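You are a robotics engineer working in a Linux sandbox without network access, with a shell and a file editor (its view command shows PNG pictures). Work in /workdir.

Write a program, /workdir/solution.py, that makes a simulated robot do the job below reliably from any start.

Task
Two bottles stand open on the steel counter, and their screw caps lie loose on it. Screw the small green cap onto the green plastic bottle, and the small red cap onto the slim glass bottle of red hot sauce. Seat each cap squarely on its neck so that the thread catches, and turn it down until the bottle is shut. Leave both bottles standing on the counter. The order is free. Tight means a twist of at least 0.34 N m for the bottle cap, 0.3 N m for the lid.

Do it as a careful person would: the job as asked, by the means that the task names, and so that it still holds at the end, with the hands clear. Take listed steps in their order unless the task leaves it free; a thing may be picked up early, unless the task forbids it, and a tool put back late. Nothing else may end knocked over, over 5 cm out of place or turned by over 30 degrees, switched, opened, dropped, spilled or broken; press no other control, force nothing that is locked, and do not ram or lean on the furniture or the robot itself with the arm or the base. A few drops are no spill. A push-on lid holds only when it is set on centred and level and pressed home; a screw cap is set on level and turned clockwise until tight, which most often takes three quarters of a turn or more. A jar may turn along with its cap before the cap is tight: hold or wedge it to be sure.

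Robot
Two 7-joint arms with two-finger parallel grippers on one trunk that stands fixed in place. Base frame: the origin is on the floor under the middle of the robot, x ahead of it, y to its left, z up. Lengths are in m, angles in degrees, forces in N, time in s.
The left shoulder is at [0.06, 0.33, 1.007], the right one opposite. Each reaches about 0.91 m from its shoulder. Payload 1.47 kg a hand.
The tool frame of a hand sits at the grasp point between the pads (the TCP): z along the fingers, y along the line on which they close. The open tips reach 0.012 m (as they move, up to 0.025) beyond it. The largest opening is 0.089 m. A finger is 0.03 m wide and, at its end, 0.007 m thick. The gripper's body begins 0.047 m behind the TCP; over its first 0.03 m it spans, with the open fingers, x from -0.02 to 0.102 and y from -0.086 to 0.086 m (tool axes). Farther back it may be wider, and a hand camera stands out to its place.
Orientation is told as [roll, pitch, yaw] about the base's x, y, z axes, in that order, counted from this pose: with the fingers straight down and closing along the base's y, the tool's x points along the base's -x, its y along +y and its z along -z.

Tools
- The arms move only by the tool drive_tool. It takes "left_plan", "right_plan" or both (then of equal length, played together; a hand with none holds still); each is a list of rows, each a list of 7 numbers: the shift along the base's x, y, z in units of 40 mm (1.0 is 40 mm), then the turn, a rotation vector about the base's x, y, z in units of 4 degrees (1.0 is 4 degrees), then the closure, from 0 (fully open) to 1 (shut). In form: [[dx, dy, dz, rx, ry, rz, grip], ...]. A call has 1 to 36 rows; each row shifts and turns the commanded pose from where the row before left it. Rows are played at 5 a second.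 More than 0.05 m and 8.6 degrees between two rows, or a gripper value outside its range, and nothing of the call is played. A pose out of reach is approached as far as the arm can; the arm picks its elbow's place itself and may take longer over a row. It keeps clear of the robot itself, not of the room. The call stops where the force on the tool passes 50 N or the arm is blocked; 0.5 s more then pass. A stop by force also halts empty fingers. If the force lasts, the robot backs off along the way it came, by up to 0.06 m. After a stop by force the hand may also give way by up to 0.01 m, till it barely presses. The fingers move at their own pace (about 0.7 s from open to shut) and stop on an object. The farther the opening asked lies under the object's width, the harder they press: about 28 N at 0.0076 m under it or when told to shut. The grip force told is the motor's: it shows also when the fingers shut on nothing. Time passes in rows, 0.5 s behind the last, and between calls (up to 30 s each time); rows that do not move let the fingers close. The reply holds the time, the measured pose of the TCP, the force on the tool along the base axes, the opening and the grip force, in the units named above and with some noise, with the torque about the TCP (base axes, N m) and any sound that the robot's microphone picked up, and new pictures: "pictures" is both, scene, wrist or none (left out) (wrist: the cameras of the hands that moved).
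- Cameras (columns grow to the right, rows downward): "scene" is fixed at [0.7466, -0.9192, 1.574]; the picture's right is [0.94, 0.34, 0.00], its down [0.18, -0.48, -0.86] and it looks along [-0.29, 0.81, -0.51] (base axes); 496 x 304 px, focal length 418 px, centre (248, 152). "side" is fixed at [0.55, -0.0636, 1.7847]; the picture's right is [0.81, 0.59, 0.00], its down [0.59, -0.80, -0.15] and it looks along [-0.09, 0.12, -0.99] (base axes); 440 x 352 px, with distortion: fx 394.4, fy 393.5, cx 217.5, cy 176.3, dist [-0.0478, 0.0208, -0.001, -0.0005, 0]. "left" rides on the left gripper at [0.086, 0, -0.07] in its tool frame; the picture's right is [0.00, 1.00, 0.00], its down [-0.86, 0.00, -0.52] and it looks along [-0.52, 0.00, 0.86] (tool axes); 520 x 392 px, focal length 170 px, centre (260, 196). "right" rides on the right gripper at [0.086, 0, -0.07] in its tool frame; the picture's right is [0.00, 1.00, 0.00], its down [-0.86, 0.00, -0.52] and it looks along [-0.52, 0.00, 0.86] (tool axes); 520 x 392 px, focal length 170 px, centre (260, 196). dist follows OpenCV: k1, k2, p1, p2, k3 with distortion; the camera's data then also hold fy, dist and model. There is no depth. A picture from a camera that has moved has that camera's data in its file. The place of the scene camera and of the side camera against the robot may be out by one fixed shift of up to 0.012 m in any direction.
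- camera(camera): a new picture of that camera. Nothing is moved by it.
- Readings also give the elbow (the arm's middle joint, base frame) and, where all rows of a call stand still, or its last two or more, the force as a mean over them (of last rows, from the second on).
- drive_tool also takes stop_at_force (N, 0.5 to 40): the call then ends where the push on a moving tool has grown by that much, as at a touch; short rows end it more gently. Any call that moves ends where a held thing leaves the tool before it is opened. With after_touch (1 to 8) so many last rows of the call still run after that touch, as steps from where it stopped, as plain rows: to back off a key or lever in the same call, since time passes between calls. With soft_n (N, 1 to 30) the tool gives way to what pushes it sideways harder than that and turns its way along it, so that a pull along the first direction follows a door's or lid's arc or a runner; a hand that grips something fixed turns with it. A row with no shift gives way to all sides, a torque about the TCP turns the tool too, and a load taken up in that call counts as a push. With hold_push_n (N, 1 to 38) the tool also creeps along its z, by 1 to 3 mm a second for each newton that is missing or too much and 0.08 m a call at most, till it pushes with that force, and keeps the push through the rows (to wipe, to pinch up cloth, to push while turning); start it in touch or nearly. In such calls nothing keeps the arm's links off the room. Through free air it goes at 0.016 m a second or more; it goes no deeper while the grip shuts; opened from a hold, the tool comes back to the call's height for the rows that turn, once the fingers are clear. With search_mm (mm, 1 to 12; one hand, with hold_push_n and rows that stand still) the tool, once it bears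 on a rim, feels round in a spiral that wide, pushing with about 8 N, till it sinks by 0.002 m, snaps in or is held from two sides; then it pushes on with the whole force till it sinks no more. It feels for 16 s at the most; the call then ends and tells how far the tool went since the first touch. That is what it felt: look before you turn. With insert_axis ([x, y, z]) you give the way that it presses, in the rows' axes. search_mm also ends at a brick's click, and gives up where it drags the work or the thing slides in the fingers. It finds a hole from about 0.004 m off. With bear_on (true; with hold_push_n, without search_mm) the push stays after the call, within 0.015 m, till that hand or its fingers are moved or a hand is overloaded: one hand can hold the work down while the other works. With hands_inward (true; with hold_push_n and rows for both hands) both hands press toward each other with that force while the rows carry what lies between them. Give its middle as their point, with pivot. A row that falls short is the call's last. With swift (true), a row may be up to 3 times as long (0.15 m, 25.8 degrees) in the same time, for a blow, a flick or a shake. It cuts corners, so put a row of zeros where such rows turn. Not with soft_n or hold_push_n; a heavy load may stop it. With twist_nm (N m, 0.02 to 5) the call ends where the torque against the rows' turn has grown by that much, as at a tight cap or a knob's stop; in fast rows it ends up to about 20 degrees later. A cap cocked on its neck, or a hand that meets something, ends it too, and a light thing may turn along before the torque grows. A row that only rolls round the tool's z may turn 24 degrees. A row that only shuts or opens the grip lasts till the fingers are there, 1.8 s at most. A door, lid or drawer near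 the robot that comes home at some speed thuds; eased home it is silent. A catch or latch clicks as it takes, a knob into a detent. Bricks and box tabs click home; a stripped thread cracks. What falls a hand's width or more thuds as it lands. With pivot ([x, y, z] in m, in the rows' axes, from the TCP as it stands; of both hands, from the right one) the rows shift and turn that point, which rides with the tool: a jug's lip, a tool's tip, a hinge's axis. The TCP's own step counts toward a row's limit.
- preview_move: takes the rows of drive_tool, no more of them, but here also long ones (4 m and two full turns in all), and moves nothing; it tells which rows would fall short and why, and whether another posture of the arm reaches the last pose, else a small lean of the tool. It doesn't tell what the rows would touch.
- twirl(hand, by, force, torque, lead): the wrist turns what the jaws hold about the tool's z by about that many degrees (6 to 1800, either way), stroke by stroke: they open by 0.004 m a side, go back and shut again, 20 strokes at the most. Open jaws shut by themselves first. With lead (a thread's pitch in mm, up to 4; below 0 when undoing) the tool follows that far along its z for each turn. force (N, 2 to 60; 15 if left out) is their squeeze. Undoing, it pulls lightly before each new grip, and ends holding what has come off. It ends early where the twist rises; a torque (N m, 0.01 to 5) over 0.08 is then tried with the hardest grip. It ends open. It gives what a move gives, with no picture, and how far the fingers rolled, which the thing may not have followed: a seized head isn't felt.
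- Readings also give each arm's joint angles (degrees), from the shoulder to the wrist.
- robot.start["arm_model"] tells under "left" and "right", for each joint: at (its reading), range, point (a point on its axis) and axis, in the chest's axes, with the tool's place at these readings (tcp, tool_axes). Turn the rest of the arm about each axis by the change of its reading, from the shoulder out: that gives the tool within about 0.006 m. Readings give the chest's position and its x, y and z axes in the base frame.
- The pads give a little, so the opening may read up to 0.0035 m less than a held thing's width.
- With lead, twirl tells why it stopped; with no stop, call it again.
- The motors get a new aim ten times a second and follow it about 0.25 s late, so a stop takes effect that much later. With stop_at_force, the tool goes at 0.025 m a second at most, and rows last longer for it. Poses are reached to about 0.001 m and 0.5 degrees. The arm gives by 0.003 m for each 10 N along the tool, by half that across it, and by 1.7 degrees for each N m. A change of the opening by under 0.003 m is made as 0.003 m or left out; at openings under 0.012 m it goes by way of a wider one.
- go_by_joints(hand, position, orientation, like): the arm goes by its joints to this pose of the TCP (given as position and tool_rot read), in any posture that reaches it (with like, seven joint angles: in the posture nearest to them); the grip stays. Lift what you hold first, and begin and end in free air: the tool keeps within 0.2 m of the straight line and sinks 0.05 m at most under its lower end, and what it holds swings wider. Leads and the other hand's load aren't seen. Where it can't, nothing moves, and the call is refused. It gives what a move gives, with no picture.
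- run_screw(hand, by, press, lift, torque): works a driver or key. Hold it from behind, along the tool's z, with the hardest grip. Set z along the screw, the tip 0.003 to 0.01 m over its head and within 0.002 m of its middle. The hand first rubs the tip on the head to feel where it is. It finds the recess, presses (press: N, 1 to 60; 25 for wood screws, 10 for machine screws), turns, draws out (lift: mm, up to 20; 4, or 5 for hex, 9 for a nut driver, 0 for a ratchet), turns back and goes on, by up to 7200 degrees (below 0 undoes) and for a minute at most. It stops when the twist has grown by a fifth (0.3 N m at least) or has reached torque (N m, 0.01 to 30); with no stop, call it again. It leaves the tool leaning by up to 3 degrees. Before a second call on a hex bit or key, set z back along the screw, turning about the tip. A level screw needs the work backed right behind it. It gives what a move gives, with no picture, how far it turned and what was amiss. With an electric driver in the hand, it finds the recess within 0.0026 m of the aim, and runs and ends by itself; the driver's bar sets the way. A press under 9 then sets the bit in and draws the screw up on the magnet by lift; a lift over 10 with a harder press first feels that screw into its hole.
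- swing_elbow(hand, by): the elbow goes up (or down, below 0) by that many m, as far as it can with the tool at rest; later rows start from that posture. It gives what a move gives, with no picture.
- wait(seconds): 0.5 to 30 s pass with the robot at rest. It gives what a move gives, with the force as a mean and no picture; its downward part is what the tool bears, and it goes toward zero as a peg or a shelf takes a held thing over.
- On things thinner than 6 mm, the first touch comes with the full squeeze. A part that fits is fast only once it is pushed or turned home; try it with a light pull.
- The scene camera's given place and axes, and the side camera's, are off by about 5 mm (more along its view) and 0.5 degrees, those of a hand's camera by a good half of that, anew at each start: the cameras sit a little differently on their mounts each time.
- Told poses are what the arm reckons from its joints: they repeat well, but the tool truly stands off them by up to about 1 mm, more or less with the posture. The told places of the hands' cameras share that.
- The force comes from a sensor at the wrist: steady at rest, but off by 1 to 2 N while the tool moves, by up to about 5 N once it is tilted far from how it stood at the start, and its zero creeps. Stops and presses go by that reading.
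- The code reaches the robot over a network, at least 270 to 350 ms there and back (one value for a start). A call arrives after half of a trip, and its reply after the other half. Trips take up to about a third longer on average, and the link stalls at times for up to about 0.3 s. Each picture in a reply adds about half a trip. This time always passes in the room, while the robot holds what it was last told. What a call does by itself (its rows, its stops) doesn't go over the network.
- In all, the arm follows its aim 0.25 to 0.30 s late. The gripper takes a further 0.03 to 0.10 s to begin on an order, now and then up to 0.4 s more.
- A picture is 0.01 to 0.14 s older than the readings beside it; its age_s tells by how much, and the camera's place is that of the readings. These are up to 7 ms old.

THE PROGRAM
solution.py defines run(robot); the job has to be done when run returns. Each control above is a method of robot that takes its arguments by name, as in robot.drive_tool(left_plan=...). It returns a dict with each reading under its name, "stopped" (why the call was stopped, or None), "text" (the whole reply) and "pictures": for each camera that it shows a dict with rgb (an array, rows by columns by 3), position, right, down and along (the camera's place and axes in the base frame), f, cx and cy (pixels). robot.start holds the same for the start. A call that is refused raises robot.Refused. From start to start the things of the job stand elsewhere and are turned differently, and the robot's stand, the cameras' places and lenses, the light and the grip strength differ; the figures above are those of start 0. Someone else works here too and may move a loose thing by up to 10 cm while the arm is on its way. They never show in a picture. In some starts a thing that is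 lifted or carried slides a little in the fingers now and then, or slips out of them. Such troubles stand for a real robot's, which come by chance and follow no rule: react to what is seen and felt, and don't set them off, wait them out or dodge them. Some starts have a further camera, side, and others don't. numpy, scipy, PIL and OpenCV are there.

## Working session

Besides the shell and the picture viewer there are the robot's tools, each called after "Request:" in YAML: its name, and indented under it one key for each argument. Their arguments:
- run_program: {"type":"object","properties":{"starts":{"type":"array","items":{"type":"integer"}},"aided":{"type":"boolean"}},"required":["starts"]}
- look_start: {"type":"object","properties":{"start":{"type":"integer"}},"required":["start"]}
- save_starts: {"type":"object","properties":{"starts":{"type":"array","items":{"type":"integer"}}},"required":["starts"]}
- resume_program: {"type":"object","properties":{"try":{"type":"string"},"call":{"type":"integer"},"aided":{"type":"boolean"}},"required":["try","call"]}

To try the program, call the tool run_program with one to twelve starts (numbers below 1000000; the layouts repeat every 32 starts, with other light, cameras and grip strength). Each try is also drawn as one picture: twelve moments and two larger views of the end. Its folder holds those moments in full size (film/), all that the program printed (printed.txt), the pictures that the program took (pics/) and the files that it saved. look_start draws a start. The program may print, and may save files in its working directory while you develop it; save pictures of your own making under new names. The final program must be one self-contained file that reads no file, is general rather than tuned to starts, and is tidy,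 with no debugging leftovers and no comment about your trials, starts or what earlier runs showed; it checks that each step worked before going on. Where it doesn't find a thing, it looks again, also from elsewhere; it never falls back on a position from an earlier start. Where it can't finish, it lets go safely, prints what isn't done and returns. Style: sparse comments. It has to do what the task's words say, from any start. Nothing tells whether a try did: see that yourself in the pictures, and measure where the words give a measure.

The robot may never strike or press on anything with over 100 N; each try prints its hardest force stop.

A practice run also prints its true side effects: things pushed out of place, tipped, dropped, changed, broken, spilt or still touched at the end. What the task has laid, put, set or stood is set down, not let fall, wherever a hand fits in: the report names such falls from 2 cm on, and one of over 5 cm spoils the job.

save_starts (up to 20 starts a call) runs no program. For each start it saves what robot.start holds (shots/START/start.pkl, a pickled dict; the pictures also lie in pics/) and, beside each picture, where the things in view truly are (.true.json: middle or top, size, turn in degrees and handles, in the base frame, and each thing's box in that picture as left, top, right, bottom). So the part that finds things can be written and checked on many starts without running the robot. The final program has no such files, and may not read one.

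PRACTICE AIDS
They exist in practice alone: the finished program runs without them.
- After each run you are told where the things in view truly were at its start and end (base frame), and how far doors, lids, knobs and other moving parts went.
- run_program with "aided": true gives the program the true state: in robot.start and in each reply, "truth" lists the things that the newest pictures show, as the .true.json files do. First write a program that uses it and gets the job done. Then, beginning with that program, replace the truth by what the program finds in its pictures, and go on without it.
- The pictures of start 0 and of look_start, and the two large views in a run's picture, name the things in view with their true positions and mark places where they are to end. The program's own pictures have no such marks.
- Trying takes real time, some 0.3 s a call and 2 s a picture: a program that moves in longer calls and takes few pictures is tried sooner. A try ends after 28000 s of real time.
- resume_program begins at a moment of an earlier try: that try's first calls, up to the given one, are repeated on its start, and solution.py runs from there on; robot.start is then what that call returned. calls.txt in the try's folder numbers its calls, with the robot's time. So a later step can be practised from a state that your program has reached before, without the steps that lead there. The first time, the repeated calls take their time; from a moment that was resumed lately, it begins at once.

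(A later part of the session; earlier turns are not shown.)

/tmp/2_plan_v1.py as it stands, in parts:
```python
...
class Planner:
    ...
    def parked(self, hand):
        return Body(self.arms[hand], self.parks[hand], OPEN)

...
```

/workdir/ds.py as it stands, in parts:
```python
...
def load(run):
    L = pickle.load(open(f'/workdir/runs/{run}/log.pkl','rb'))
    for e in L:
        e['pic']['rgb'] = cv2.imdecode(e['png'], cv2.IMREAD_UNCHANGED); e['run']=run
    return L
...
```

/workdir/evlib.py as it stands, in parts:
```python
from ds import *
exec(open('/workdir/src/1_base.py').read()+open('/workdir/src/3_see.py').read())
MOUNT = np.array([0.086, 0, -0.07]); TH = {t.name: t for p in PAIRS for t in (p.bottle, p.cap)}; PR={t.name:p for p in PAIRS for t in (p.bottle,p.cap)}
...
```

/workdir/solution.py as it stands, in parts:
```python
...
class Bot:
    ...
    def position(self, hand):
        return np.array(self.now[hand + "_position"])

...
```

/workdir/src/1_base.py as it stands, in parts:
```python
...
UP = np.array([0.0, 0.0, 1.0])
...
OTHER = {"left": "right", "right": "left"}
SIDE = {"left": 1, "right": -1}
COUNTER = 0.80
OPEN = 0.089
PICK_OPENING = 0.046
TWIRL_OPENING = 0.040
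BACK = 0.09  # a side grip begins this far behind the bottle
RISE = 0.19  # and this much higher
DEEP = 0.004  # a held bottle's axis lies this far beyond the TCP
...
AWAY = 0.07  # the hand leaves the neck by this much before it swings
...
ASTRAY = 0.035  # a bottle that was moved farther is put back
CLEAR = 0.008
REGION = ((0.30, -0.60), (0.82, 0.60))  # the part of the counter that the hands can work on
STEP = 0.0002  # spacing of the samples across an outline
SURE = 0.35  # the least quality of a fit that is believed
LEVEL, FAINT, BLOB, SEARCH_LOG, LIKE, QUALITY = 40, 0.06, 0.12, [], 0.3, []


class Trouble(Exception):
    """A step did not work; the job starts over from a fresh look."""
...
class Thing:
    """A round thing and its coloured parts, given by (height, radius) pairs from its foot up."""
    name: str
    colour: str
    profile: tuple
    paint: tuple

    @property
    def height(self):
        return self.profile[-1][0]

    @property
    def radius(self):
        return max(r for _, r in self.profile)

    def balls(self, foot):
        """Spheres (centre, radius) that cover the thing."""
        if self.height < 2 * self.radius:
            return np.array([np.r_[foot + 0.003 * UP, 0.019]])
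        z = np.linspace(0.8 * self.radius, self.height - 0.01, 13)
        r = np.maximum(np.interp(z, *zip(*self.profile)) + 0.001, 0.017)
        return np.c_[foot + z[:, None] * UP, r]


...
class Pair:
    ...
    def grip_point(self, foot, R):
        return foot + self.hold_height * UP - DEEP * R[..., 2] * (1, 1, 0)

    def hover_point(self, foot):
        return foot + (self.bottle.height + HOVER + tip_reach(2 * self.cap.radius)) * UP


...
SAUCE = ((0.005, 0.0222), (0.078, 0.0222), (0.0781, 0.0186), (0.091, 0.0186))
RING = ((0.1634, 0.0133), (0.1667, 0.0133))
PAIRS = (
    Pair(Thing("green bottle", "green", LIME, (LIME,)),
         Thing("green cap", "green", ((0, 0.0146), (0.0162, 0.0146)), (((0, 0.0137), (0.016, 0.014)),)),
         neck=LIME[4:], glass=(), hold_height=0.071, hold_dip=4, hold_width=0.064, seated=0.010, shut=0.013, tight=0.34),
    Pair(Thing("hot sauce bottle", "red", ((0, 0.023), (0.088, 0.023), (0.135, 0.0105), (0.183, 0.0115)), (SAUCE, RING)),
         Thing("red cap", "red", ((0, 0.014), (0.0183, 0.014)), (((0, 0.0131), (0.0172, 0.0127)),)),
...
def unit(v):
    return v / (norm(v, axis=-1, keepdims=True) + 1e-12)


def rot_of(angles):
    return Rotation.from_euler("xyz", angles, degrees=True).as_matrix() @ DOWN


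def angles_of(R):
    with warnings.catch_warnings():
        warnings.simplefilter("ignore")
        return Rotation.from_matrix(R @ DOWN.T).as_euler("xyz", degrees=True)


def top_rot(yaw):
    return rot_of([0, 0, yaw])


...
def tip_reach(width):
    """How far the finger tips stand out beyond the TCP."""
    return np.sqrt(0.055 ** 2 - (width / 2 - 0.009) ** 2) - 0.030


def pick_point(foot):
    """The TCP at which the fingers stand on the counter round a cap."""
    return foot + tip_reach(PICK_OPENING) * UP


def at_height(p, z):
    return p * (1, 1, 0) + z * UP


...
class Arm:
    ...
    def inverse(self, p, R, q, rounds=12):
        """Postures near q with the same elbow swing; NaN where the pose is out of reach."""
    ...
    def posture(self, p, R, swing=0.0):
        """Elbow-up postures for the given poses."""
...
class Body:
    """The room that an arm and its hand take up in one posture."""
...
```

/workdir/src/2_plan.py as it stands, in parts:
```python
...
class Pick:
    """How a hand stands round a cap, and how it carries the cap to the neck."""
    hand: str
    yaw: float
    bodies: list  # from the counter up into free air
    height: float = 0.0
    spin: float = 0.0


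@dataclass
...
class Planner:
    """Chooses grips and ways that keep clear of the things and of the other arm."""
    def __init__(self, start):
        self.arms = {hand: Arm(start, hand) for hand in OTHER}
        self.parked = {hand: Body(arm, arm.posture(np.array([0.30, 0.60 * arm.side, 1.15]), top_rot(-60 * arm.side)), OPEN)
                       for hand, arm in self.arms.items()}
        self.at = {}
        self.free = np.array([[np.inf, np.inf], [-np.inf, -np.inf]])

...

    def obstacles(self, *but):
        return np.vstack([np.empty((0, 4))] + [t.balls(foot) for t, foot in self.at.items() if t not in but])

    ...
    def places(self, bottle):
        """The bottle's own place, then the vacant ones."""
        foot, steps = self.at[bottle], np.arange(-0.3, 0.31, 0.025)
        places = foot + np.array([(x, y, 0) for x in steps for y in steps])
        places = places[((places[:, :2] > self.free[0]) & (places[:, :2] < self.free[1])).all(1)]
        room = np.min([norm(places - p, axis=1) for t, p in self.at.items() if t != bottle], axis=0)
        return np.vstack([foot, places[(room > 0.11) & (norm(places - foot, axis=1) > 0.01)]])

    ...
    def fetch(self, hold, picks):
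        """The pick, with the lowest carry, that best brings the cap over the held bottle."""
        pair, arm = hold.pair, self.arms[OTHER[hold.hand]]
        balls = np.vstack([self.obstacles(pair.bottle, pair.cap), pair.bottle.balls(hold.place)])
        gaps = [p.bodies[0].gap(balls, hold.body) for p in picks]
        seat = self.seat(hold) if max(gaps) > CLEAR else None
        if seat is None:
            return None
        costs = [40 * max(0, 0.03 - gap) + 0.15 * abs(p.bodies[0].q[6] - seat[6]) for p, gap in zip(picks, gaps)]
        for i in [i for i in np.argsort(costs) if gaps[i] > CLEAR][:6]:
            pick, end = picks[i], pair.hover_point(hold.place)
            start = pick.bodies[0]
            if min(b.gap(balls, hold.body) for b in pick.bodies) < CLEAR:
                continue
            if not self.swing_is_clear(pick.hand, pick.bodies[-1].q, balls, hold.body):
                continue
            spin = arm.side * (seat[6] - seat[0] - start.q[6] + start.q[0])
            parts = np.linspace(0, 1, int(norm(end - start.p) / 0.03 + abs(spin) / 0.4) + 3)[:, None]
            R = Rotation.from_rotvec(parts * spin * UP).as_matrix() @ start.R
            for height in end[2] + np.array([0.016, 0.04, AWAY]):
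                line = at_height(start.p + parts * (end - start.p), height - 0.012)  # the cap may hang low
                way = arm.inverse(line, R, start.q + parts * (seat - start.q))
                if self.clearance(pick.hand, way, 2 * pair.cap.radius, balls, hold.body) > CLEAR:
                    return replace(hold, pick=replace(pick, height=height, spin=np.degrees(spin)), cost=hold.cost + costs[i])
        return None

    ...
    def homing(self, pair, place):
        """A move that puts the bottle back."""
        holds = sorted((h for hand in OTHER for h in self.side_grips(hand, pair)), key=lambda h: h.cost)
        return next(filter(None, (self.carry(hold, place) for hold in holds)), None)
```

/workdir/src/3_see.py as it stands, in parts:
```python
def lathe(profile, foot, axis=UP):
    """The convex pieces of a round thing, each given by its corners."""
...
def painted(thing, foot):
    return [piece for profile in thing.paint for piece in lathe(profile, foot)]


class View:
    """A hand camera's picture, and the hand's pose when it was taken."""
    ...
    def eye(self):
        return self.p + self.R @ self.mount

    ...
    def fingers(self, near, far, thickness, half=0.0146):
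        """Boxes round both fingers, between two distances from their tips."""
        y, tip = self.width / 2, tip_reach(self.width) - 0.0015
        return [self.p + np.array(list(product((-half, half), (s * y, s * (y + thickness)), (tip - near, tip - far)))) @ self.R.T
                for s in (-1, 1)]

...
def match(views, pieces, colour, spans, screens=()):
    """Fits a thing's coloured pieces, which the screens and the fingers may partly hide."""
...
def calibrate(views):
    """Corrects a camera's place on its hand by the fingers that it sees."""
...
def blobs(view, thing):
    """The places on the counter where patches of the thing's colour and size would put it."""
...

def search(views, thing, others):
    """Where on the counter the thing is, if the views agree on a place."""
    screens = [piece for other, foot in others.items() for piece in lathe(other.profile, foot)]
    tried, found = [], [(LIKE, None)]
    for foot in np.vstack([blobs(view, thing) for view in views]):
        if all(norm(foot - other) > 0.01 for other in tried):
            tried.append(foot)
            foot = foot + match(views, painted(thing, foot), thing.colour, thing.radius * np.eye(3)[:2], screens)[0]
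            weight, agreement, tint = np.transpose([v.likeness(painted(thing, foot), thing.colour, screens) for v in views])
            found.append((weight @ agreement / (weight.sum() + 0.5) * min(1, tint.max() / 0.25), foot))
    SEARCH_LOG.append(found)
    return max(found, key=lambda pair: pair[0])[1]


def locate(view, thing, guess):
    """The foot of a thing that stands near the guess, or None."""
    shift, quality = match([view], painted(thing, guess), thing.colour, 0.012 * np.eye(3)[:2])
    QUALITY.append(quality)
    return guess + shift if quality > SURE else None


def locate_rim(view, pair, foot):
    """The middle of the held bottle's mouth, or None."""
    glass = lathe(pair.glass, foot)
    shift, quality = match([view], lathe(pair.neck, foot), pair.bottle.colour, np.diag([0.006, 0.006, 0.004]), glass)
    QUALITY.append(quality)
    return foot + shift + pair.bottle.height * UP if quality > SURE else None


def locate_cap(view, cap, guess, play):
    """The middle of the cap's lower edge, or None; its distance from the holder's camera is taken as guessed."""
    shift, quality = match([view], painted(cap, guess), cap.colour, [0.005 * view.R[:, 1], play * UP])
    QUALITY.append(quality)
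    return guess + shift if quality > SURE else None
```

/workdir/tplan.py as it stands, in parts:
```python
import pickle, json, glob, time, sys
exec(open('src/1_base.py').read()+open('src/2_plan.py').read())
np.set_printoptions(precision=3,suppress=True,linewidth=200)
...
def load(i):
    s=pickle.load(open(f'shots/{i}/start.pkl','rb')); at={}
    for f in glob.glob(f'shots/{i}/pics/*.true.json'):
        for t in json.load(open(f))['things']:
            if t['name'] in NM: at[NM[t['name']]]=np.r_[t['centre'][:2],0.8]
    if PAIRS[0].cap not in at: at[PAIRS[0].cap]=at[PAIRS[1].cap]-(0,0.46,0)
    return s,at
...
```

```bash
cd /workdir && export OMP_NUM_THREADS=1 && python - <<'EOF'
import pickle,numpy as np
P=np.array([[pickle.load(open(f'shots/{i}/start.pkl','rb'))[h+'_position'] for h in('left','right')] for i in range(32)])
print(P.min(0),P.max(0),(P[:,0,1]-P[:,1,1]).min())
s=open('src/3_see.py').read()
s=s.replace("    QUALITY.append(quality)\n","").replace("    SEARCH_LOG.append(found)\n","")
a=s.index("def search("); b=s.index("def locate(")
s=s[:a]+'''def search(views, thing, others):
    """Where on the counter the thing is, if the views agree on a place."""
    screens = [piece for other, foot in others.items() for piece in lathe(other.profile, foot)]
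    tried, found = [], [(0.0, None)]
    for foot in np.vstack([blobs(view, thing) for view in views]):
        if any(norm(foot - other) < 0.01 for other in tried):
            continue
        tried.append(foot)
        shift, quality = match(views, painted(thing, foot), thing.colour, thing.radius * np.eye(3)[:2], screens)
        pieces = painted(thing, foot + shift)
        weight, agreement, tint = np.transpose([view.likeness(pieces, thing.colour, screens) for view in views])
        likeness = weight @ agreement / (weight.sum() + 0.5) * min(1, 5 * tint.max())
        if likeness > thing.plain and quality > SURE:
            found.append((likeness * quality, foot + shift))
    return max(found, key=lambda pair: pair[0])[1]


'''+s[b:]
s=s.replace("+ LEVEL","+ 60").replace("+ FAINT","+ 0.05").replace("> BLOB","> 0.1")
open('src/3_see.py','w').write(s)
s=open('src/1_base.py').read()
s=s.replace("LEVEL, FAINT, BLOB, SEARCH_LOG, LIKE, QUALITY = 40, 0.06, 0.12, [], 0.3, []\n","").replace("SURE = 0.35","SURE = 0.3")
s=s.replace("    paint: tuple\n","    paint: tuple\n    plain: float = 0.5  # how well its colour must follow its shape in a picture\n").replace("(SAUCE, RING))","(SAUCE, RING), 0.35)")
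s=s.replace("CLEAR = 0.008\n","""CLEAR = 0.008
STATIONS = ((0.42, 0.22, -20), (0.58, 0.19, 180), (0.44, 0.22, 180), (0.58, 0.40, 180), (0.42, 0.42, -45))  # x, y, yaw
PROBES = (0, 0.0013, -0.0013, 0, 0.0026, -0.0026)  # offsets along the line of sight at which the cap is tried
ROUNDS = 10
""")
open('src/1_base.py','w').write(s)
s=open('src/2_plan.py').read()
s=s.replace("    height: float = 0.0\n    spin: float = 0.0\n","    height: float = 0.0\n    spin: float = 0.0\n    over: Body = None  # in free air above the neck\n")
s=s.replace("                    return replace(hold, pick=replace(pick, height=height, spin=np.degrees(spin)), cost=hold.cost + costs[i])",
"""                    over = Body(arm, arm.inverse(end + AWAY * UP, R[-1], seat), OPEN)
                    pick = replace(pick, height=height, spin=np.degrees(spin), over=over)
                    return replace(hold, pick=pick, cost=hold.cost + costs[i])""")
open('src/2_plan.py','w').write(s)
EOF
cat > src/4_job.py <<'EOF'


class Bot:
    """The robot's controls, with its latest readings."""

    def __init__(self, robot):
        self.robot, self.now = robot, dict(robot.start)
        self.closure = {hand: 0.0 for hand in OTHER}
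        self.mounts = {hand: (robot.start["pictures"][hand]["position"] - self.position(hand)) @ self.rotation(hand)
                       for hand in OTHER}

    def call(self, control, **arguments):
        try:
            reply = getattr(self.robot, control)(**arguments)
        except self.robot.Refused as refusal:
            raise Trouble(f"{control} was refused: {refusal}")
        self.now.update(reply)
        return reply

    def position(self, hand):
        return np.array(self.now[hand + "_position"])

    def rotation(self, hand):
        return rot_of(self.now[hand + "_tool_rot"])

    def width(self, hand):
        return self.now[hand + "_grip_width"]

    def holds(self, hand, width, play=0.003):
        return abs(self.width(hand) - width) < play and self.now[hand + "_grip_force"] > 5

    def spin_to(self, hand, q):
        """The turn about the vertical that brings a downward hand to this posture."""
        change = np.degrees(q) - self.now[hand + "_joint angles"]
        return SIDE[hand] * (change[6] - change[0])

    def look(self, hand):
        self.call("wait", seconds=0.5)
        picture = self.call("camera", camera=hand)["pictures"][hand]
        return View(picture, self.position(hand), self.rotation(hand), self.width(hand), self.mounts[hand])

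    def drive(self, hand, shift=(0, 0, 0), turn=(0, 0, 0), rows=1, **stops):
        """Plays a straight move in equal rows; returns why it was stopped, if it was."""
        row = [*(np.divide(shift, 0.04 * rows).tolist() + np.divide(turn, 4 * rows).tolist()), self.closure[hand]]
        for done in range(0, rows, 36):
            plan = {hand + "_plan": [row] * min(36, rows - done)}
            stopped = self.call("drive_tool", pictures="none", **plan, **stops)["stopped"]
            if stopped:
                return stopped
        return None

    def move(self, hand, p, R=None, spin=0.0, step=0.025):
        """Goes straight to a pose, or to a point while spinning about the vertical."""
        for turn in (spin * UP, 0 * UP):
            shift = p - self.position(hand)
            if R is not None:
                turn = Rotation.from_matrix(R @ self.rotation(hand).T).as_rotvec(degrees=True)
            stopped = self.drive(hand, shift, turn, int(max(norm(shift) / step, norm(turn) / 8)) + 1)
            if stopped or norm(p - self.position(hand)) < 0.002:
                break
        if norm(p - self.position(hand)) > 0.005:
            raise Trouble(f"the {hand} hand fell short: {stopped}")

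    def lower(self, hand, depth, force=3):
        """Goes down gently; tells whether something was touched."""
        return self.drive(hand, -depth * UP, rows=int(abs(depth) / 0.0015) + 1, stop_at_force=force) is not None

    def grip(self, hand, opening):
        self.closure[hand] = float(1 - opening / OPEN)
        self.drive(hand)

    def swing(self, hand, body):
        """Goes by the joints to a planned posture."""
        self.call("go_by_joints", hand=hand, position=body.p.tolist(), orientation=angles_of(body.R).tolist(),
                  like=np.degrees(body.q).tolist())
        if norm(body.p - self.position(hand)) > 0.01:
            raise Trouble(f"the {hand} arm stopped in its swing: {self.now['stopped']}")


class Job:
    def __init__(self, robot):
        self.bot, self.plan = Bot(robot), Planner(robot.start)
        self.todo = list(PAIRS)
        self.moved = {pair: np.zeros(3) for pair in PAIRS}
        self.unseen = set()  # things that the last survey did not find on the counter
        self.lost = set()  # caps that are not on their necks either

    def park(self, hand):
        self.bot.swing(hand, self.plan.parked[hand])

    def survey(self):
        """Finds the bottles and the loose caps, from more and more places."""
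        wanted = [pair.bottle for pair in PAIRS] + [pair.cap for pair in self.todo]
        views = []
        for count, (x, y, yaw) in enumerate(STATIONS):
            for hand, arm in self.plan.arms.items():
                q = arm.posture(np.array([x, y * arm.side, 1.14]), top_rot(yaw * arm.side))
                self.bot.swing(hand, Body(arm, q, OPEN))
                views.append(self.bot.look(hand))
            found = {}
            if count:
                calibrate(views[0::2])
                calibrate(views[1::2])
                for thing in wanted:
                    foot = search(views, thing, found)
                    if foot is not None:
                        found[thing] = foot
            if len(found) == len(wanted):
                break
        for hand in OTHER:
            self.park(hand)
        self.unseen = set(wanted) - set(found)
        self.lost &= self.unseen
        self.plan.note(found)

    def confirm(self, hand, thing):
        """Looks again at a thing that the hand is nearing."""
        foot = locate(self.bot.look(hand), thing, self.plan.at[thing])
        if foot is None or norm(foot - self.plan.at[thing]) > 0.01:
            raise Trouble(f"the {thing.name} is no longer where it was")
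        self.plan.at[thing] = foot
        return foot

    def close_on_bottle(self, hold):
        bot, hand, pair = self.bot, hold.hand, hold.pair
        bot.move(hand, pair.grip_point(self.confirm(hand, pair.bottle), hold.R), hold.R)
        bot.grip(hand, 0)
        if not bot.holds(hand, pair.hold_width, 0.005):
            raise Trouble(f"the {pair.bottle.name} is not between the fingers")

    def carry_bottle(self, hold, place):
        """Takes the held bottle to place, stands it there and opens the fingers."""
        bot, hand, bottle = self.bot, hold.hand, hold.pair.bottle
        offset = bot.position(hand) - self.plan.at[bottle]
        try:
            bot.move(hand, bot.position(hand) + hold.lift * UP, hold.R, step=0.004)
            bot.move(hand, place + offset + hold.lift * UP, hold.R, step=0.012)
        finally:
            foot = at_height(bot.position(hand) - offset, COUNTER)
            self.moved[hold.pair] += foot - self.plan.at[bottle]
            self.plan.at[bottle] = foot
            bot.lower(hand, hold.lift + 0.004)
            bot.grip(hand, OPEN)

    @contextmanager
    def holding(self, hold):
        """Takes the bottle from the side to its place, and leaves it standing whatever happens."""
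        bot, hand, pair, ahead = self.bot, hold.hand, hold.pair, hold.R[:, 2]
        bot.swing(hand, Body(self.plan.arms[hand], hold.way[-1], OPEN))
        try:
            for back in (BACK, BACK / 2, 0):
                point = pair.grip_point(self.confirm(hand, pair.bottle), hold.R)
                bot.move(hand, point - back * ahead, hold.R, step=0.025 if back == BACK else 0.012)
            self.close_on_bottle(hold)
            origin = self.plan.at[pair.bottle]
            if hold.lift:
                self.carry_bottle(hold, hold.place)
                if hold.pick:
                    self.close_on_bottle(hold)
            yield
            if hold.pick and pair not in self.todo and norm(self.moved[pair]) > ASTRAY:
                if norm(self.moved[pair] + origin - self.plan.at[pair.bottle]) < ASTRAY:
                    self.carry_bottle(hold, origin)
        finally:
            bot.grip(hand, OPEN)
            p = bot.position(hand)
            p -= ahead * max(0, BACK + (p - self.plan.at[pair.bottle]) @ (ahead * (1, 1, 0)) + DEEP)
            bot.move(hand, p, hold.R, step=0.015)
            bot.move(hand, at_height(p, COUNTER + pair.hold_height + RISE), hold.R)
            self.park(hand)

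    def take_cap(self, hold):
        """Grips the cap with the finger tips just off the counter; gives its edge in the tool frame."""
        bot, hand, cap, R = self.bot, hold.pick.hand, hold.pair.cap, top_rot(hold.pick.yaw)
        bot.grip(hand, PICK_OPENING)
        bot.move(hand, pick_point(self.plan.at[cap]) + 0.12 * UP, R)
        for up in (0.03, 0.03):
            bot.move(hand, pick_point(self.confirm(hand, cap)) + up * UP, R)
        if not bot.lower(hand, 0.037) or abs(bot.position(hand)[2] - pick_point(self.plan.at[cap])[2]) > 0.004:
            raise Trouble(f"the fingers did not find the counter round the {cap.name}")
        height = bot.position(hand)[2] + 0.0012
        bot.move(hand, at_height(self.confirm(hand, cap), height), R)
        bot.grip(hand, 0)
        if not bot.holds(hand, 2 * cap.radius):
            raise Trouble(f"the {cap.name} is not between the fingers")
        return (self.plan.at[cap] - bot.position(hand)) @ bot.rotation(hand) * (1, 0, 1)

    def carry_cap(self, hold, goal, spin):
        bot, hand, height = self.bot, hold.pick.hand, hold.pick.height
        bot.move(hand, at_height(bot.position(hand), height), step=0.018)
        bot.move(hand, at_height(goal, height), spin=spin)

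    def lay_back(self, hold):
        """Sets the cap down where it was taken."""
        bot, hand, start = self.bot, hold.pick.hand, hold.pick.bodies[0]
        self.carry_cap(hold, start.p, bot.spin_to(hand, start.q))
        bot.move(hand, start.p + 0.02 * UP, start.R, step=0.018)
        bot.lower(hand, 0.024)

    def align_cap(self, hold, grip, goal):
        """Brings the cap's edge to a point just over the rim, watched by the holder's camera."""
        bot, hand, cap = self.bot, hold.pick.hand, hold.pair.cap
        R, seen = top_rot(hold.pick.yaw + hold.pick.spin), False
        for _ in range(7):
            view = bot.look(hold.hand)
            if not bot.holds(hand, 2 * cap.radius):
                raise Trouble(f"the {cap.name} has left the fingers")
            reckoned = bot.position(hand) + bot.rotation(hand) @ grip
            edge = locate_cap(view, cap, reckoned - 0.005 * UP, 0.009)
            if edge is None:
                if seen or reckoned[2] < goal[2] + 0.002:
                    raise Trouble(f"the {cap.name} is not to be seen over the neck")
                bot.lower(hand, min(0.007, reckoned[2] - goal[2]))
                continue
            miss, seen = goal - edge, True
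            if norm(miss[:2]) < 0.0005 and abs(miss[2]) < 0.002:
                break
            bot.move(hand, bot.position(hand) + miss, R, step=0.008)
            miss = np.zeros(3)
        if not seen:
            raise Trouble(f"the {cap.name} is not to be seen over the neck")
        return bot.position(hand)[2] + miss[2]

    def seat_cap(self, hold, grip, rim):
        """Lets the cap down over the neck onto the thread; where it meets the rim, feels for the way in."""
        bot, hand, pair = self.bot, hold.pick.hand, hold.pair
        ahead = unit(hold.R[:, 2] * (1, 1, 0))
        for offset in (*PROBES, None):
            height = self.align_cap(hold, grip, rim + 0.003 * UP + (offset or 0) * ahead)
            home = height - 0.003 - pair.seated
            bot.lower(hand, bot.position(hand)[2] - home + 0.004)
            if 0.002 < bot.position(hand)[2] - home < pair.seated - 0.002:
                bot.lower(hand, bot.position(hand)[2] - home + 0.004, 6)
            elif offset is None and bot.position(hand)[2] - home > 0.002:
                bot.drive(hand, rows=3, hold_push_n=6, search_mm=5)
            if abs(bot.position(hand)[2] - home) < 0.0025:
                return
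            bot.move(hand, at_height(bot.position(hand), height), step=0.005)
        raise Trouble(f"the {pair.cap.name} does not go over the neck")

    def tighten(self, hold, rim):
        """Turns the seated cap until the twist rises, and checks that it has gone down the thread."""
        bot, hand, pair = self.bot, hold.pick.hand, hold.pair
        height = rim[2] - pair.seated + 0.003 + tip_reach(2 * pair.cap.radius)
        bot.grip(hand, TWIRL_OPENING)
        bot.move(hand, at_height(bot.position(hand), height), step=0.008)
        reply = bot.call("twirl", hand=hand, by=540, force=15, torque=pair.tight + 0.09, lead=3)
        bot.grip(hand, TWIRL_OPENING)
        bot.move(hand, at_height(bot.position(hand), height + 0.03), step=0.01)
        edge = locate_cap(bot.look(hold.hand), pair.cap, rim - pair.shut * UP, 0.005)
        print("   twirl", reply["stopped"], reply["fingers rolled"], edge if edge is None else edge - rim + pair.shut * UP)
        if "torque asked for" not in (reply["stopped"] or "") or edge is None or edge[2] > rim[2] - pair.shut + 0.0015:
            raise Trouble(f"the {pair.cap.name} did not come tight")

    def shut(self, hold):
        """Caps the held bottle with the other hand."""
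        bot, hand, pair = self.bot, hold.pick.hand, hold.pair
        view = bot.look(hold.hand)
        rim = locate_rim(view, pair, self.plan.at[pair.bottle])
        if rim is None:
            raise Trouble(f"the neck of the {pair.bottle.name} is not to be seen")
        on_neck = pair.cap in self.unseen
        if on_neck and locate_cap(view, pair.cap, rim - pair.seated * UP, 0.004) is None:
            self.lost.add(pair.cap)
            return
        hover = pair.hover_point(rim - pair.bottle.height * UP)
        bot.swing(hand, hold.pick.over if on_neck else hold.pick.bodies[-1])
        try:
            if on_neck:
                bot.move(hand, hover, hold.pick.over.R)
            else:
                grip = self.take_cap(hold)
                self.carry_cap(hold, rim, hold.pick.spin)
                bot.move(hand, hover, hold.pick.over.R, step=0.01)
                self.seat_cap(hold, grip, rim)
            self.tighten(hold, rim)
            self.todo.remove(pair)
            del self.plan.at[pair.cap]
        except Trouble:
            if bot.holds(hand, 2 * pair.cap.radius):
                self.lay_back(hold)
            raise
        finally:
            bot.grip(hand, PICK_OPENING)
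            bot.move(hand, at_height(bot.position(hand), hover[2] + AWAY))
            bot.grip(hand, OPEN)
            self.park(hand)

    def next_step(self):
        """Capping comes first, then putting back the bottles that were moved aside."""
        standing = [pair for pair in PAIRS if pair.bottle not in self.unseen]
        pairs = [pair for pair in standing if pair in self.todo and pair.cap in self.plan.at and pair.cap not in self.lost]
        homes = (self.plan.homing(pair, self.plan.at[pair.bottle] - self.moved[pair])
                 for pair in standing if norm(self.moved[pair]) > ASTRAY)
        return self.plan.next_step(pairs) or next(filter(None, homes), None)

    def work(self):
        """Does what can be done after a survey; tells whether there was anything."""
        for done in range(8):
            hold = self.next_step()
            if not hold:
                break
            with self.holding(hold):
                if hold.pick:
                    self.shut(hold)
        return done > 0

    def run(self):
        for _ in range(ROUNDS):
            try:
                self.survey()
                if not self.work():
                    break
            except Trouble as trouble:
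                print(f"Looking again: {trouble}.")
        left = [f"the {pair.cap.name} is not screwed on" for pair in self.todo]
        left += [f"the {pair.bottle.name} was not seen standing" for pair in PAIRS if pair.bottle in self.unseen]
        left += [f"the {pair.bottle.name} is not back in its place" for pair in PAIRS if norm(self.moved[pair]) > ASTRAY]
        print(f"Not done: {'; '.join(left)}." if left else "Both bottles are shut and stand on the counter.")


def run(robot):
    Job(robot).run()
EOF
python - <<'EOF'
s=open('/workdir/src/2_plan.py').read()
a=s.index("        self.free = np.array([[np.inf"); b=s.index("    def obstacles")
s=s[:a]+'''        self.free = np.zeros((2, 2))

    def note(self, found):
        """Takes in new places; the counter counts as bare in the stretch that the things first spanned."""
        if found and not self.at:
            feet = np.array(list(found.values()))[:, :2]
            self.free = np.array([feet.min(0) - (0.005, 0.12), feet.max(0) + (0.005, 0.12)])
        self.at.update(found)

'''+s[b:]
open('/workdir/src/2_plan.py','w').write(s)
EOF
cat > dev_log.py <<'EOF'


import pickle, builtins
_f = open('dev.txt', 'w')
def print(*a):
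    builtins.print(*a, file=_f, flush=True)
    if not str(a[0]).startswith(('  ', 'Both')): builtins.print(*a)
np.set_printoptions(precision=4, suppress=True, linewidth=200)
NM = {'lime juice bottle': PAIRS[0].bottle, 'bottle cap': PAIRS[0].cap, 'hot sauce bottle': PAIRS[1].bottle, 'lid': PAIRS[1].cap}
TRUTH, LOG, NOW = {}, [], {'n': 0}
def _note(reply):
    for t in reply.get('truth') or []:
        if t['name'] in NM: TRUTH[NM[t['name']]] = t
def _mm(v): return None if v is None else np.round(1000 * np.asarray(v), 1)
def _foot(thing): return np.array(TRUTH[thing]['centre']) - thing.height / 2 * UP if thing in TRUTH else np.zeros(3)
_call, _look, _init, _lower = Bot.call, Bot.look, Bot.__init__, Bot.lower
def call(self, control, **kw):
    reply = _call(self, control, **kw); NOW['n'] += 1; _note(reply); st = reply.get('stopped')
    if st and 'as much as was asked' not in st: print('   [stop] call', NOW['n'], 't', reply['time_s'], control, st[:150])
    if reply.get('sound'): print('   [sound]', NOW['n'], reply['sound'])
    if 'search_mm' in kw: print('   [search]', reply['text'][:300])
    return reply
def init(self, robot):
    _init(self, robot); _note(robot.start); NOW['bot'] = self
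def lower(self, hand, depth, force=3):
    z = self.position(hand)[2]; out = _lower(self, hand, depth, force)
    print('   lower', NOW['n'], hand, _mm(depth), 'went', _mm(z - self.position(hand)[2]), out); return out
def look(self, hand):
    v = _look(self, hand); pic = self.now['pictures'][hand]; v.index = len(LOG)
    LOG.append(dict(hand=hand, call=NOW['n'], pic={k: x for k, x in pic.items() if k != 'rgb'}, png=cv2.imencode('.png', np.asarray(pic['rgb']))[1], uses=[], mount=v.mount,
                    now={k: x for k, x in self.now.items() if k not in ('pictures', 'arm_model', 'text')}, truth={k.name: t for k, t in TRUTH.items()}))
    return v
Bot.call, Bot.look, Bot.__init__, Bot.lower = call, look, init, lower
_fit = fit
def fit(*a):
    out = _fit(*a); NOW['q'] = out[1]; return out
def _wrap(name):
    real = globals()[name]
    def method(v, what, *a):
        out = real(v, what, *a); thing = getattr(what, 'bottle', what); w = v[-1] if isinstance(v, list) else v
        LOG[w.index]['uses'].append((name, thing.name, [np.array(x) for x in a if isinstance(x, np.ndarray)], out))
        true = _foot(thing) + (thing.height * UP if name == 'locate_rim' else 0) if TRUTH else a[0] if name != 'search' else 0
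        print('   view', w.index, 'call', NOW['n'], name, thing.name, 'q %.2f' % NOW['q'], None if out is None or np.ndim(out) != 1 else _mm((out - true) @ (w.R if name != 'search' else np.eye(3))))
        return out
    globals()[name] = method
for _n in ('search', 'locate', 'locate_rim', 'locate_cap'): _wrap(_n)
_next = Job.next_step
def next_step(self):
    h = _next(self)
    if h: print('  step', NOW['n'], h.pair.cap.name, h.hand, h.yaw, h.place - self.plan.at[h.pair.bottle], 'lift', h.lift, bool(h.pick))
    return h
Job.next_step = next_step
_run = run
def run(robot):
    try: _run(robot)
    finally:
        pickle.dump(LOG, open('log.pkl', 'wb'))
        print('  end t', NOW['bot'].now['time_s'], 'calls', NOW['n'], 'pics', len(LOG))
EOF
cat > build.sh <<'EOF'
#!/bin/sh
# build.sh [log] [extra.py]
cd /workdir
cat src/1_base.py src/2_plan.py src/3_see.py src/4_job.py > solution.py
[ "$1" = log ] && cat dev_log.py >> solution.py
[ -n "$2" ] && cat "$2" >> solution.py
python -c "import ast;ast.parse(open('solution.py').read())" && wc -l solution.py
EOF
./build.sh log; python -m pyflakes solution.py 2>/dev/null | head
```

```text
[[ 0.2995  0.0679  1.1195]
 [ 0.2927 -0.656   1.1215]] [[ 0.4573  0.3071  1.2177]
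 [ 0.4927 -0.0176  1.2232]] 0.2354
1062 solution.py
```

```bash
cd /workdir && ls && cat build.sh && wc -l src/*.py dev_log.py && cat src/1_base.py
```

```text
ba.pkl
build.sh
crop.py
dev_log.py
ds.py
e1.py
e2.py
ev1.py
ev2.py
ev3.py
ev4.py
ev5.py
ev6.py
ev7.py
ev8.py
evlib.py
exp_lib.py
geo.py
kin.py
mont.py
mounts.pkl
ov.py
pics
prof.py
runs
see0.py
shots
slips.py
solution.py
src
start0
summ.py
t1.py
tplan.py
v
x1.py
x2.py
#!/bin/sh
# build.sh [log] [extra.py]
cd /workdir
cat src/1_base.py src/2_plan.py src/3_see.py src/4_job.py > solution.py
[ "$1" = log ] && cat dev_log.py >> solution.py
[ -n "$2" ] && cat "$2" >> solution.py
python -c "import ast;ast.parse(open('solution.py').read())" && wc -l solution.py
  260 src/1_base.py
  225 src/2_plan.py
  196 src/3_see.py
  323 src/4_job.py
   58 dev_log.py
 1062 total
"""Screws the green cap onto the lime bottle and the red cap onto the hot sauce bottle.

One hand holds a bottle from the side and watches its neck, while the other
takes the cap from above, seats it and turns it tight.
"""
import warnings
from contextlib import contextmanager
from copy import copy
from dataclasses import dataclass, replace
from functools import lru_cache
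from itertools import product

import cv2
import numpy as np
from numpy.linalg import norm
from scipy.ndimage import gaussian_filter1d, map_coordinates
from scipy.spatial.transform import Rotation

UP = np.array([0.0, 0.0, 1.0])
DOWN = np.diag([-1.0, 1.0, -1.0])
OTHER = {"left": "right", "right": "left"}
SIDE = {"left": 1, "right": -1}
COUNTER = 0.80
OPEN = 0.089
PICK_OPENING = 0.046
TWIRL_OPENING = 0.040
BACK = 0.09  # a side grip begins this far behind the bottle
RISE = 0.19  # and this much higher
DEEP = 0.004  # a held bottle's axis lies this far beyond the TCP
ABOVE = 0.23  # a pick begins this far over the cap
HOVER = 0.019  # height of a carried cap over the rim
AWAY = 0.07  # the hand leaves the neck by this much before it swings
LIFTS = (0.004, 0.028)  # a bottle is carried just off the counter, or over a cap
ASTRAY = 0.035  # a bottle that was moved farther is put back
CLEAR = 0.008
STATIONS = ((0.42, 0.22, -20), (0.58, 0.19, 180), (0.44, 0.22, 180), (0.58, 0.40, 180), (0.42, 0.42, -45))  # x, y, yaw
PROBES = (0, 0.0013, -0.0013, 0, 0.0026, -0.0026)  # offsets along the line of sight at which the cap is tried
ROUNDS = 10
REGION = ((0.30, -0.60), (0.82, 0.60))  # the part of the counter that the hands can work on
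STEP = 0.0002  # spacing of the samples across an outline
SURE = 0.3  # the least quality of a fit that is believed


class Trouble(Exception):
    """A step did not work; the job starts over from a fresh look."""


@dataclass(frozen=True)
class Thing:
    """A round thing and its coloured parts, given by (height, radius) pairs from its foot up."""
    name: str
    colour: str
    profile: tuple
    paint: tuple
    plain: float = 0.5  # how well its colour must follow its shape in a picture

    @property
    def height(self):
        return self.profile[-1][0]

    @property
    def radius(self):
        return max(r for _, r in self.profile)

    def balls(self, foot):
        """Spheres (centre, radius) that cover the thing."""
        if self.height < 2 * self.radius:
            return np.array([np.r_[foot + 0.003 * UP, 0.019]])
        z = np.linspace(0.8 * self.radius, self.height - 0.01, 13)
        r = np.maximum(np.interp(z, *zip(*self.profile)) + 0.001, 0.017)
        return np.c_[foot + z[:, None] * UP, r]


@dataclass(frozen=True)
class Pair:
    bottle: Thing
    cap: Thing
    neck: tuple  # the coloured part by which the neck is measured
    glass: tuple  # the part that distorts what is behind it
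    hold_height: float
    hold_dip: float
    hold_width: float
    seated: float  # how far the cap's edge lies under the rim before it is turned
    shut: float  # the same when it is tight
    tight: float

    def grip_point(self, foot, R):
        return foot + self.hold_height * UP - DEEP * R[..., 2] * (1, 1, 0)

    def hover_point(self, foot):
        return foot + (self.bottle.height + HOVER + tip_reach(2 * self.cap.radius)) * UP


LIME = ((0, 0.026), (0.031, 0.031), (0.057, 0.0326), (0.094, 0.0307), (0.104, 0.0271), (0.117, 0.0218),
        (0.127, 0.0106), (0.143, 0.0108))
SAUCE = ((0.005, 0.0222), (0.078, 0.0222), (0.0781, 0.0186), (0.091, 0.0186))
RING = ((0.1634, 0.0133), (0.1667, 0.0133))
PAIRS = (
    Pair(Thing("green bottle", "green", LIME, (LIME,)),
         Thing("green cap", "green", ((0, 0.0146), (0.0162, 0.0146)), (((0, 0.0137), (0.016, 0.014)),)),
         neck=LIME[4:], glass=(), hold_height=0.071, hold_dip=4, hold_width=0.064, seated=0.010, shut=0.013, tight=0.34),
    Pair(Thing("hot sauce bottle", "red", ((0, 0.023), (0.088, 0.023), (0.135, 0.0105), (0.183, 0.0115)), (SAUCE, RING), 0.35),
         Thing("red cap", "red", ((0, 0.014), (0.0183, 0.014)), (((0, 0.0131), (0.0172, 0.0127)),)),
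         neck=RING, glass=((0.1675, 0.0125), (0.183, 0.0125)), hold_height=0.089, hold_dip=3, hold_width=0.0455,
         seated=0.0115, shut=0.0143, tight=0.30),
)


def unit(v):
    return v / (norm(v, axis=-1, keepdims=True) + 1e-12)


def rot_of(angles):
    return Rotation.from_euler("xyz", angles, degrees=True).as_matrix() @ DOWN


def angles_of(R):
    with warnings.catch_warnings():
        warnings.simplefilter("ignore")
        return Rotation.from_matrix(R @ DOWN.T).as_euler("xyz", degrees=True)


def top_rot(yaw):
    return rot_of([0, 0, yaw])


def side_rot(yaw, dip):
    """Fingers level along yaw, with the camera on top."""
    return rot_of([0, 90 - dip, yaw + 180])


def tip_reach(width):
    """How far the finger tips stand out beyond the TCP."""
    return np.sqrt(0.055 ** 2 - (width / 2 - 0.009) ** 2) - 0.030


def pick_point(foot):
    """The TCP at which the fingers stand on the counter round a cap."""
    return foot + tip_reach(PICK_OPENING) * UP


def at_height(p, z):
    return p * (1, 1, 0) + z * UP


def apart(a, b):
    """The gap between two sets of spheres."""
    return (norm(a[:, None, :3] - b[:, :3], axis=-1) - a[:, 3:] - b[:, 3]).min(initial=1.0)


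class Arm:
    """Kinematics of one arm, for many postures at once."""

    def __init__(self, start, hand):
        model = start["arm_model"][hand]
        chest, origin = np.array(start["chest axes"], float).T, np.array(start["chest position"], float)
        axes = np.array(model["axis"]) @ chest.T
        self.side = SIDE[hand]
        self.zero = np.radians(model["at"])
        self.low, self.high = np.radians(model["range"]).T
        self.points = np.array(model["point"]) @ chest.T + origin
        self.axes = axes / norm(axes, axis=1)[:, None]
        self.cross = np.array([np.cross(np.eye(3), a) for a in self.axes])
        self.tcp = chest @ model["tcp"] + origin
        self.R = Rotation.from_matrix(chest @ np.array(model["tool_axes"]).T).as_matrix()

    def forward(self, q):
        """TCP, tool axes, joint points and joint axes."""
        d = (q - self.zero)[..., None, None]
        turns = np.eye(3) + np.sin(d) * self.cross + (1 - np.cos(d)) * (self.cross @ self.cross)
        R, t, points, axes = np.eye(3) + 0 * turns[..., 0, :, :], 0.0, [], []
        for i in range(7):
            points.append(R @ self.points[i] + t)
            axes.append(R @ self.axes[i])
            R = R @ turns[..., i, :, :]
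            t = points[i] - R @ self.points[i]
        return R @ self.tcp + t, R @ self.R, np.stack(points, -2), np.stack(axes, -2)

    def inverse(self, p, R, q, rounds=12):
        """Postures near q with the same elbow swing; NaN where the pose is out of reach."""
        q = np.array(q, float)
        lost = np.isnan(q).any(-1)
        q[lost] = self.zero
        for _ in range(rounds):
            at, rot, points, axes = self.forward(q)
            miss = np.concatenate([p - at, 0.3 * Rotation.from_matrix(R @ rot.swapaxes(-1, -2)).as_rotvec()], -1)
            off = norm(miss, axis=-1)
            if off.max() < 2e-4:
                break
            J = np.concatenate([np.cross(axes, at[..., None, :] - points), 0.3 * axes], -1)
            J[..., 2, :] = 0
            step = (J @ np.linalg.solve(J.swapaxes(-1, -2) @ J + 2e-4 * np.eye(6), miss[..., None]))[..., 0]
            q += step / np.maximum(1, np.abs(step).max(-1, keepdims=True) / 0.4)
        q[lost | (off > 1e-3)] = np.nan
        return q

    def posture(self, p, R, swing=0.0):
        """Elbow-up postures for the given poses."""
        level = R[..., 2, 2] > -0.5
        wrist = p - 0.25 * R[..., 2] - self.points[0]
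        bearing = -self.side * np.degrees(np.arctan2(wrist[..., 1], wrist[..., 0]))
        seed = np.stack(np.broadcast_arrays(bearing - 0.85 * swing, 20, swing, 110, 180 * level, 65, 180 * level), -1)
        q = self.inverse(p, R, np.radians(seed), rounds=30)
        return (q + np.pi) % (2 * np.pi) - np.pi

    def slack(self, q):
        """Degrees to the nearest joint limit, stretched elbow or straight wrist."""
        room = np.minimum(q - self.low, self.high - q).min(-1)
        room = np.minimum(room, np.minimum(q[..., 3] - np.radians(46), q[..., 5] - np.radians(10)))
        return np.nan_to_num(np.degrees(room), nan=-99.0)


@lru_cache(maxsize=None)
def hand_shape(width):
    """Boxes that cover the gripper in the tool frame, and points along their edges."""
    y, tip = width / 2, tip_reach(width)
    boxes = [((-0.027, -0.047, -0.075), (0.027, 0.047, -0.047)), ((-0.038, -0.052, -0.15), (0.038, 0.052, -0.075)),
             ((-0.06, -0.022, -0.125), (-0.035, 0.022, -0.078)), ((0.07, -0.016, -0.08), (0.103, 0.016, -0.06)),
             ((0.075, -0.016, -0.1), (0.113, 0.016, -0.072)), ((0.035, -0.006, -0.125), (0.085, 0.006, -0.09))]
    finger = [(y, y + 0.011, tip - 0.035, tip), (y, y + 0.024, tip - 0.05, tip - 0.035),
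              (y, y + 0.034, tip - 0.066, tip - 0.05), (0.0, 0.066 + 0.45 * y, -0.1, tip - 0.066)]
    for inner, outer, back, front in finger:
        boxes += [((-0.016, inner, back), (0.016, outer, front)), ((-0.016, -outer, back), (0.016, -inner, front))]
    points = [p for low, high in boxes
              for p in product(*(np.linspace(a, b, int((b - a) / 0.025) + 2) for a, b in zip(low, high)))]
    return np.array(boxes), np.array(points)


class Body:
    """The room that an arm and its hand take up in one posture."""

    def __init__(self, arm, q, width):
        self.q = q
        self.p, self.R, at, axes = arm.forward(q)
        self.boxes, points = hand_shape(round(width, 3))
        self.points = np.c_[points @ self.R.T + self.p, np.zeros(len(points))]
        forearm = at[5] + axes[4] * ((at[3] - at[5]) @ axes[4])
        housing = at[5] + 0.06 * arm.side * axes[5]
        heel = at[6] - 0.11 * self.R[:, 2]
        links = [(at[1], at[3], 0.09, 9), (at[3], forearm, 0.08, 3), (forearm, at[5], 0.06, 10),
                 ((forearm + at[5]) / 2, housing, 0.055, 6), (housing, at[5], 0.055, 3), (at[5], heel, 0.05, 3),
                 (heel, at[6], 0.046, 4)]
        self.balls = np.vstack([np.linspace((*a, r), (*b, r), count) for a, b, r, count in links])

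    def hand_gap(self, balls):
        local = (balls[:, :3] - self.p) @ self.R
        beyond = np.maximum(self.boxes[:, None, 0] - local, local - self.boxes[:, None, 1])
        return (norm(np.maximum(beyond, 0), axis=-1) - balls[:, 3]).min(initial=1.0)

    def gap(self, balls, other=None):
        """Distance to the spheres and to the other arm, whose elbow may drift a little."""
        gap = min(self.hand_gap(balls), apart(self.balls, balls))
        if other:
            gap = min(gap, min(self.gap(other.balls), other.hand_gap(self.balls)) - 0.015)
            if norm(self.p - other.p) < 0.35:
                gap = min(gap, self.hand_gap(other.points))
        return gap

    def lowest(self):
        return min(self.points[:, 2].min(), (self.balls[:, 2] - self.balls[:, 3]).min())
```

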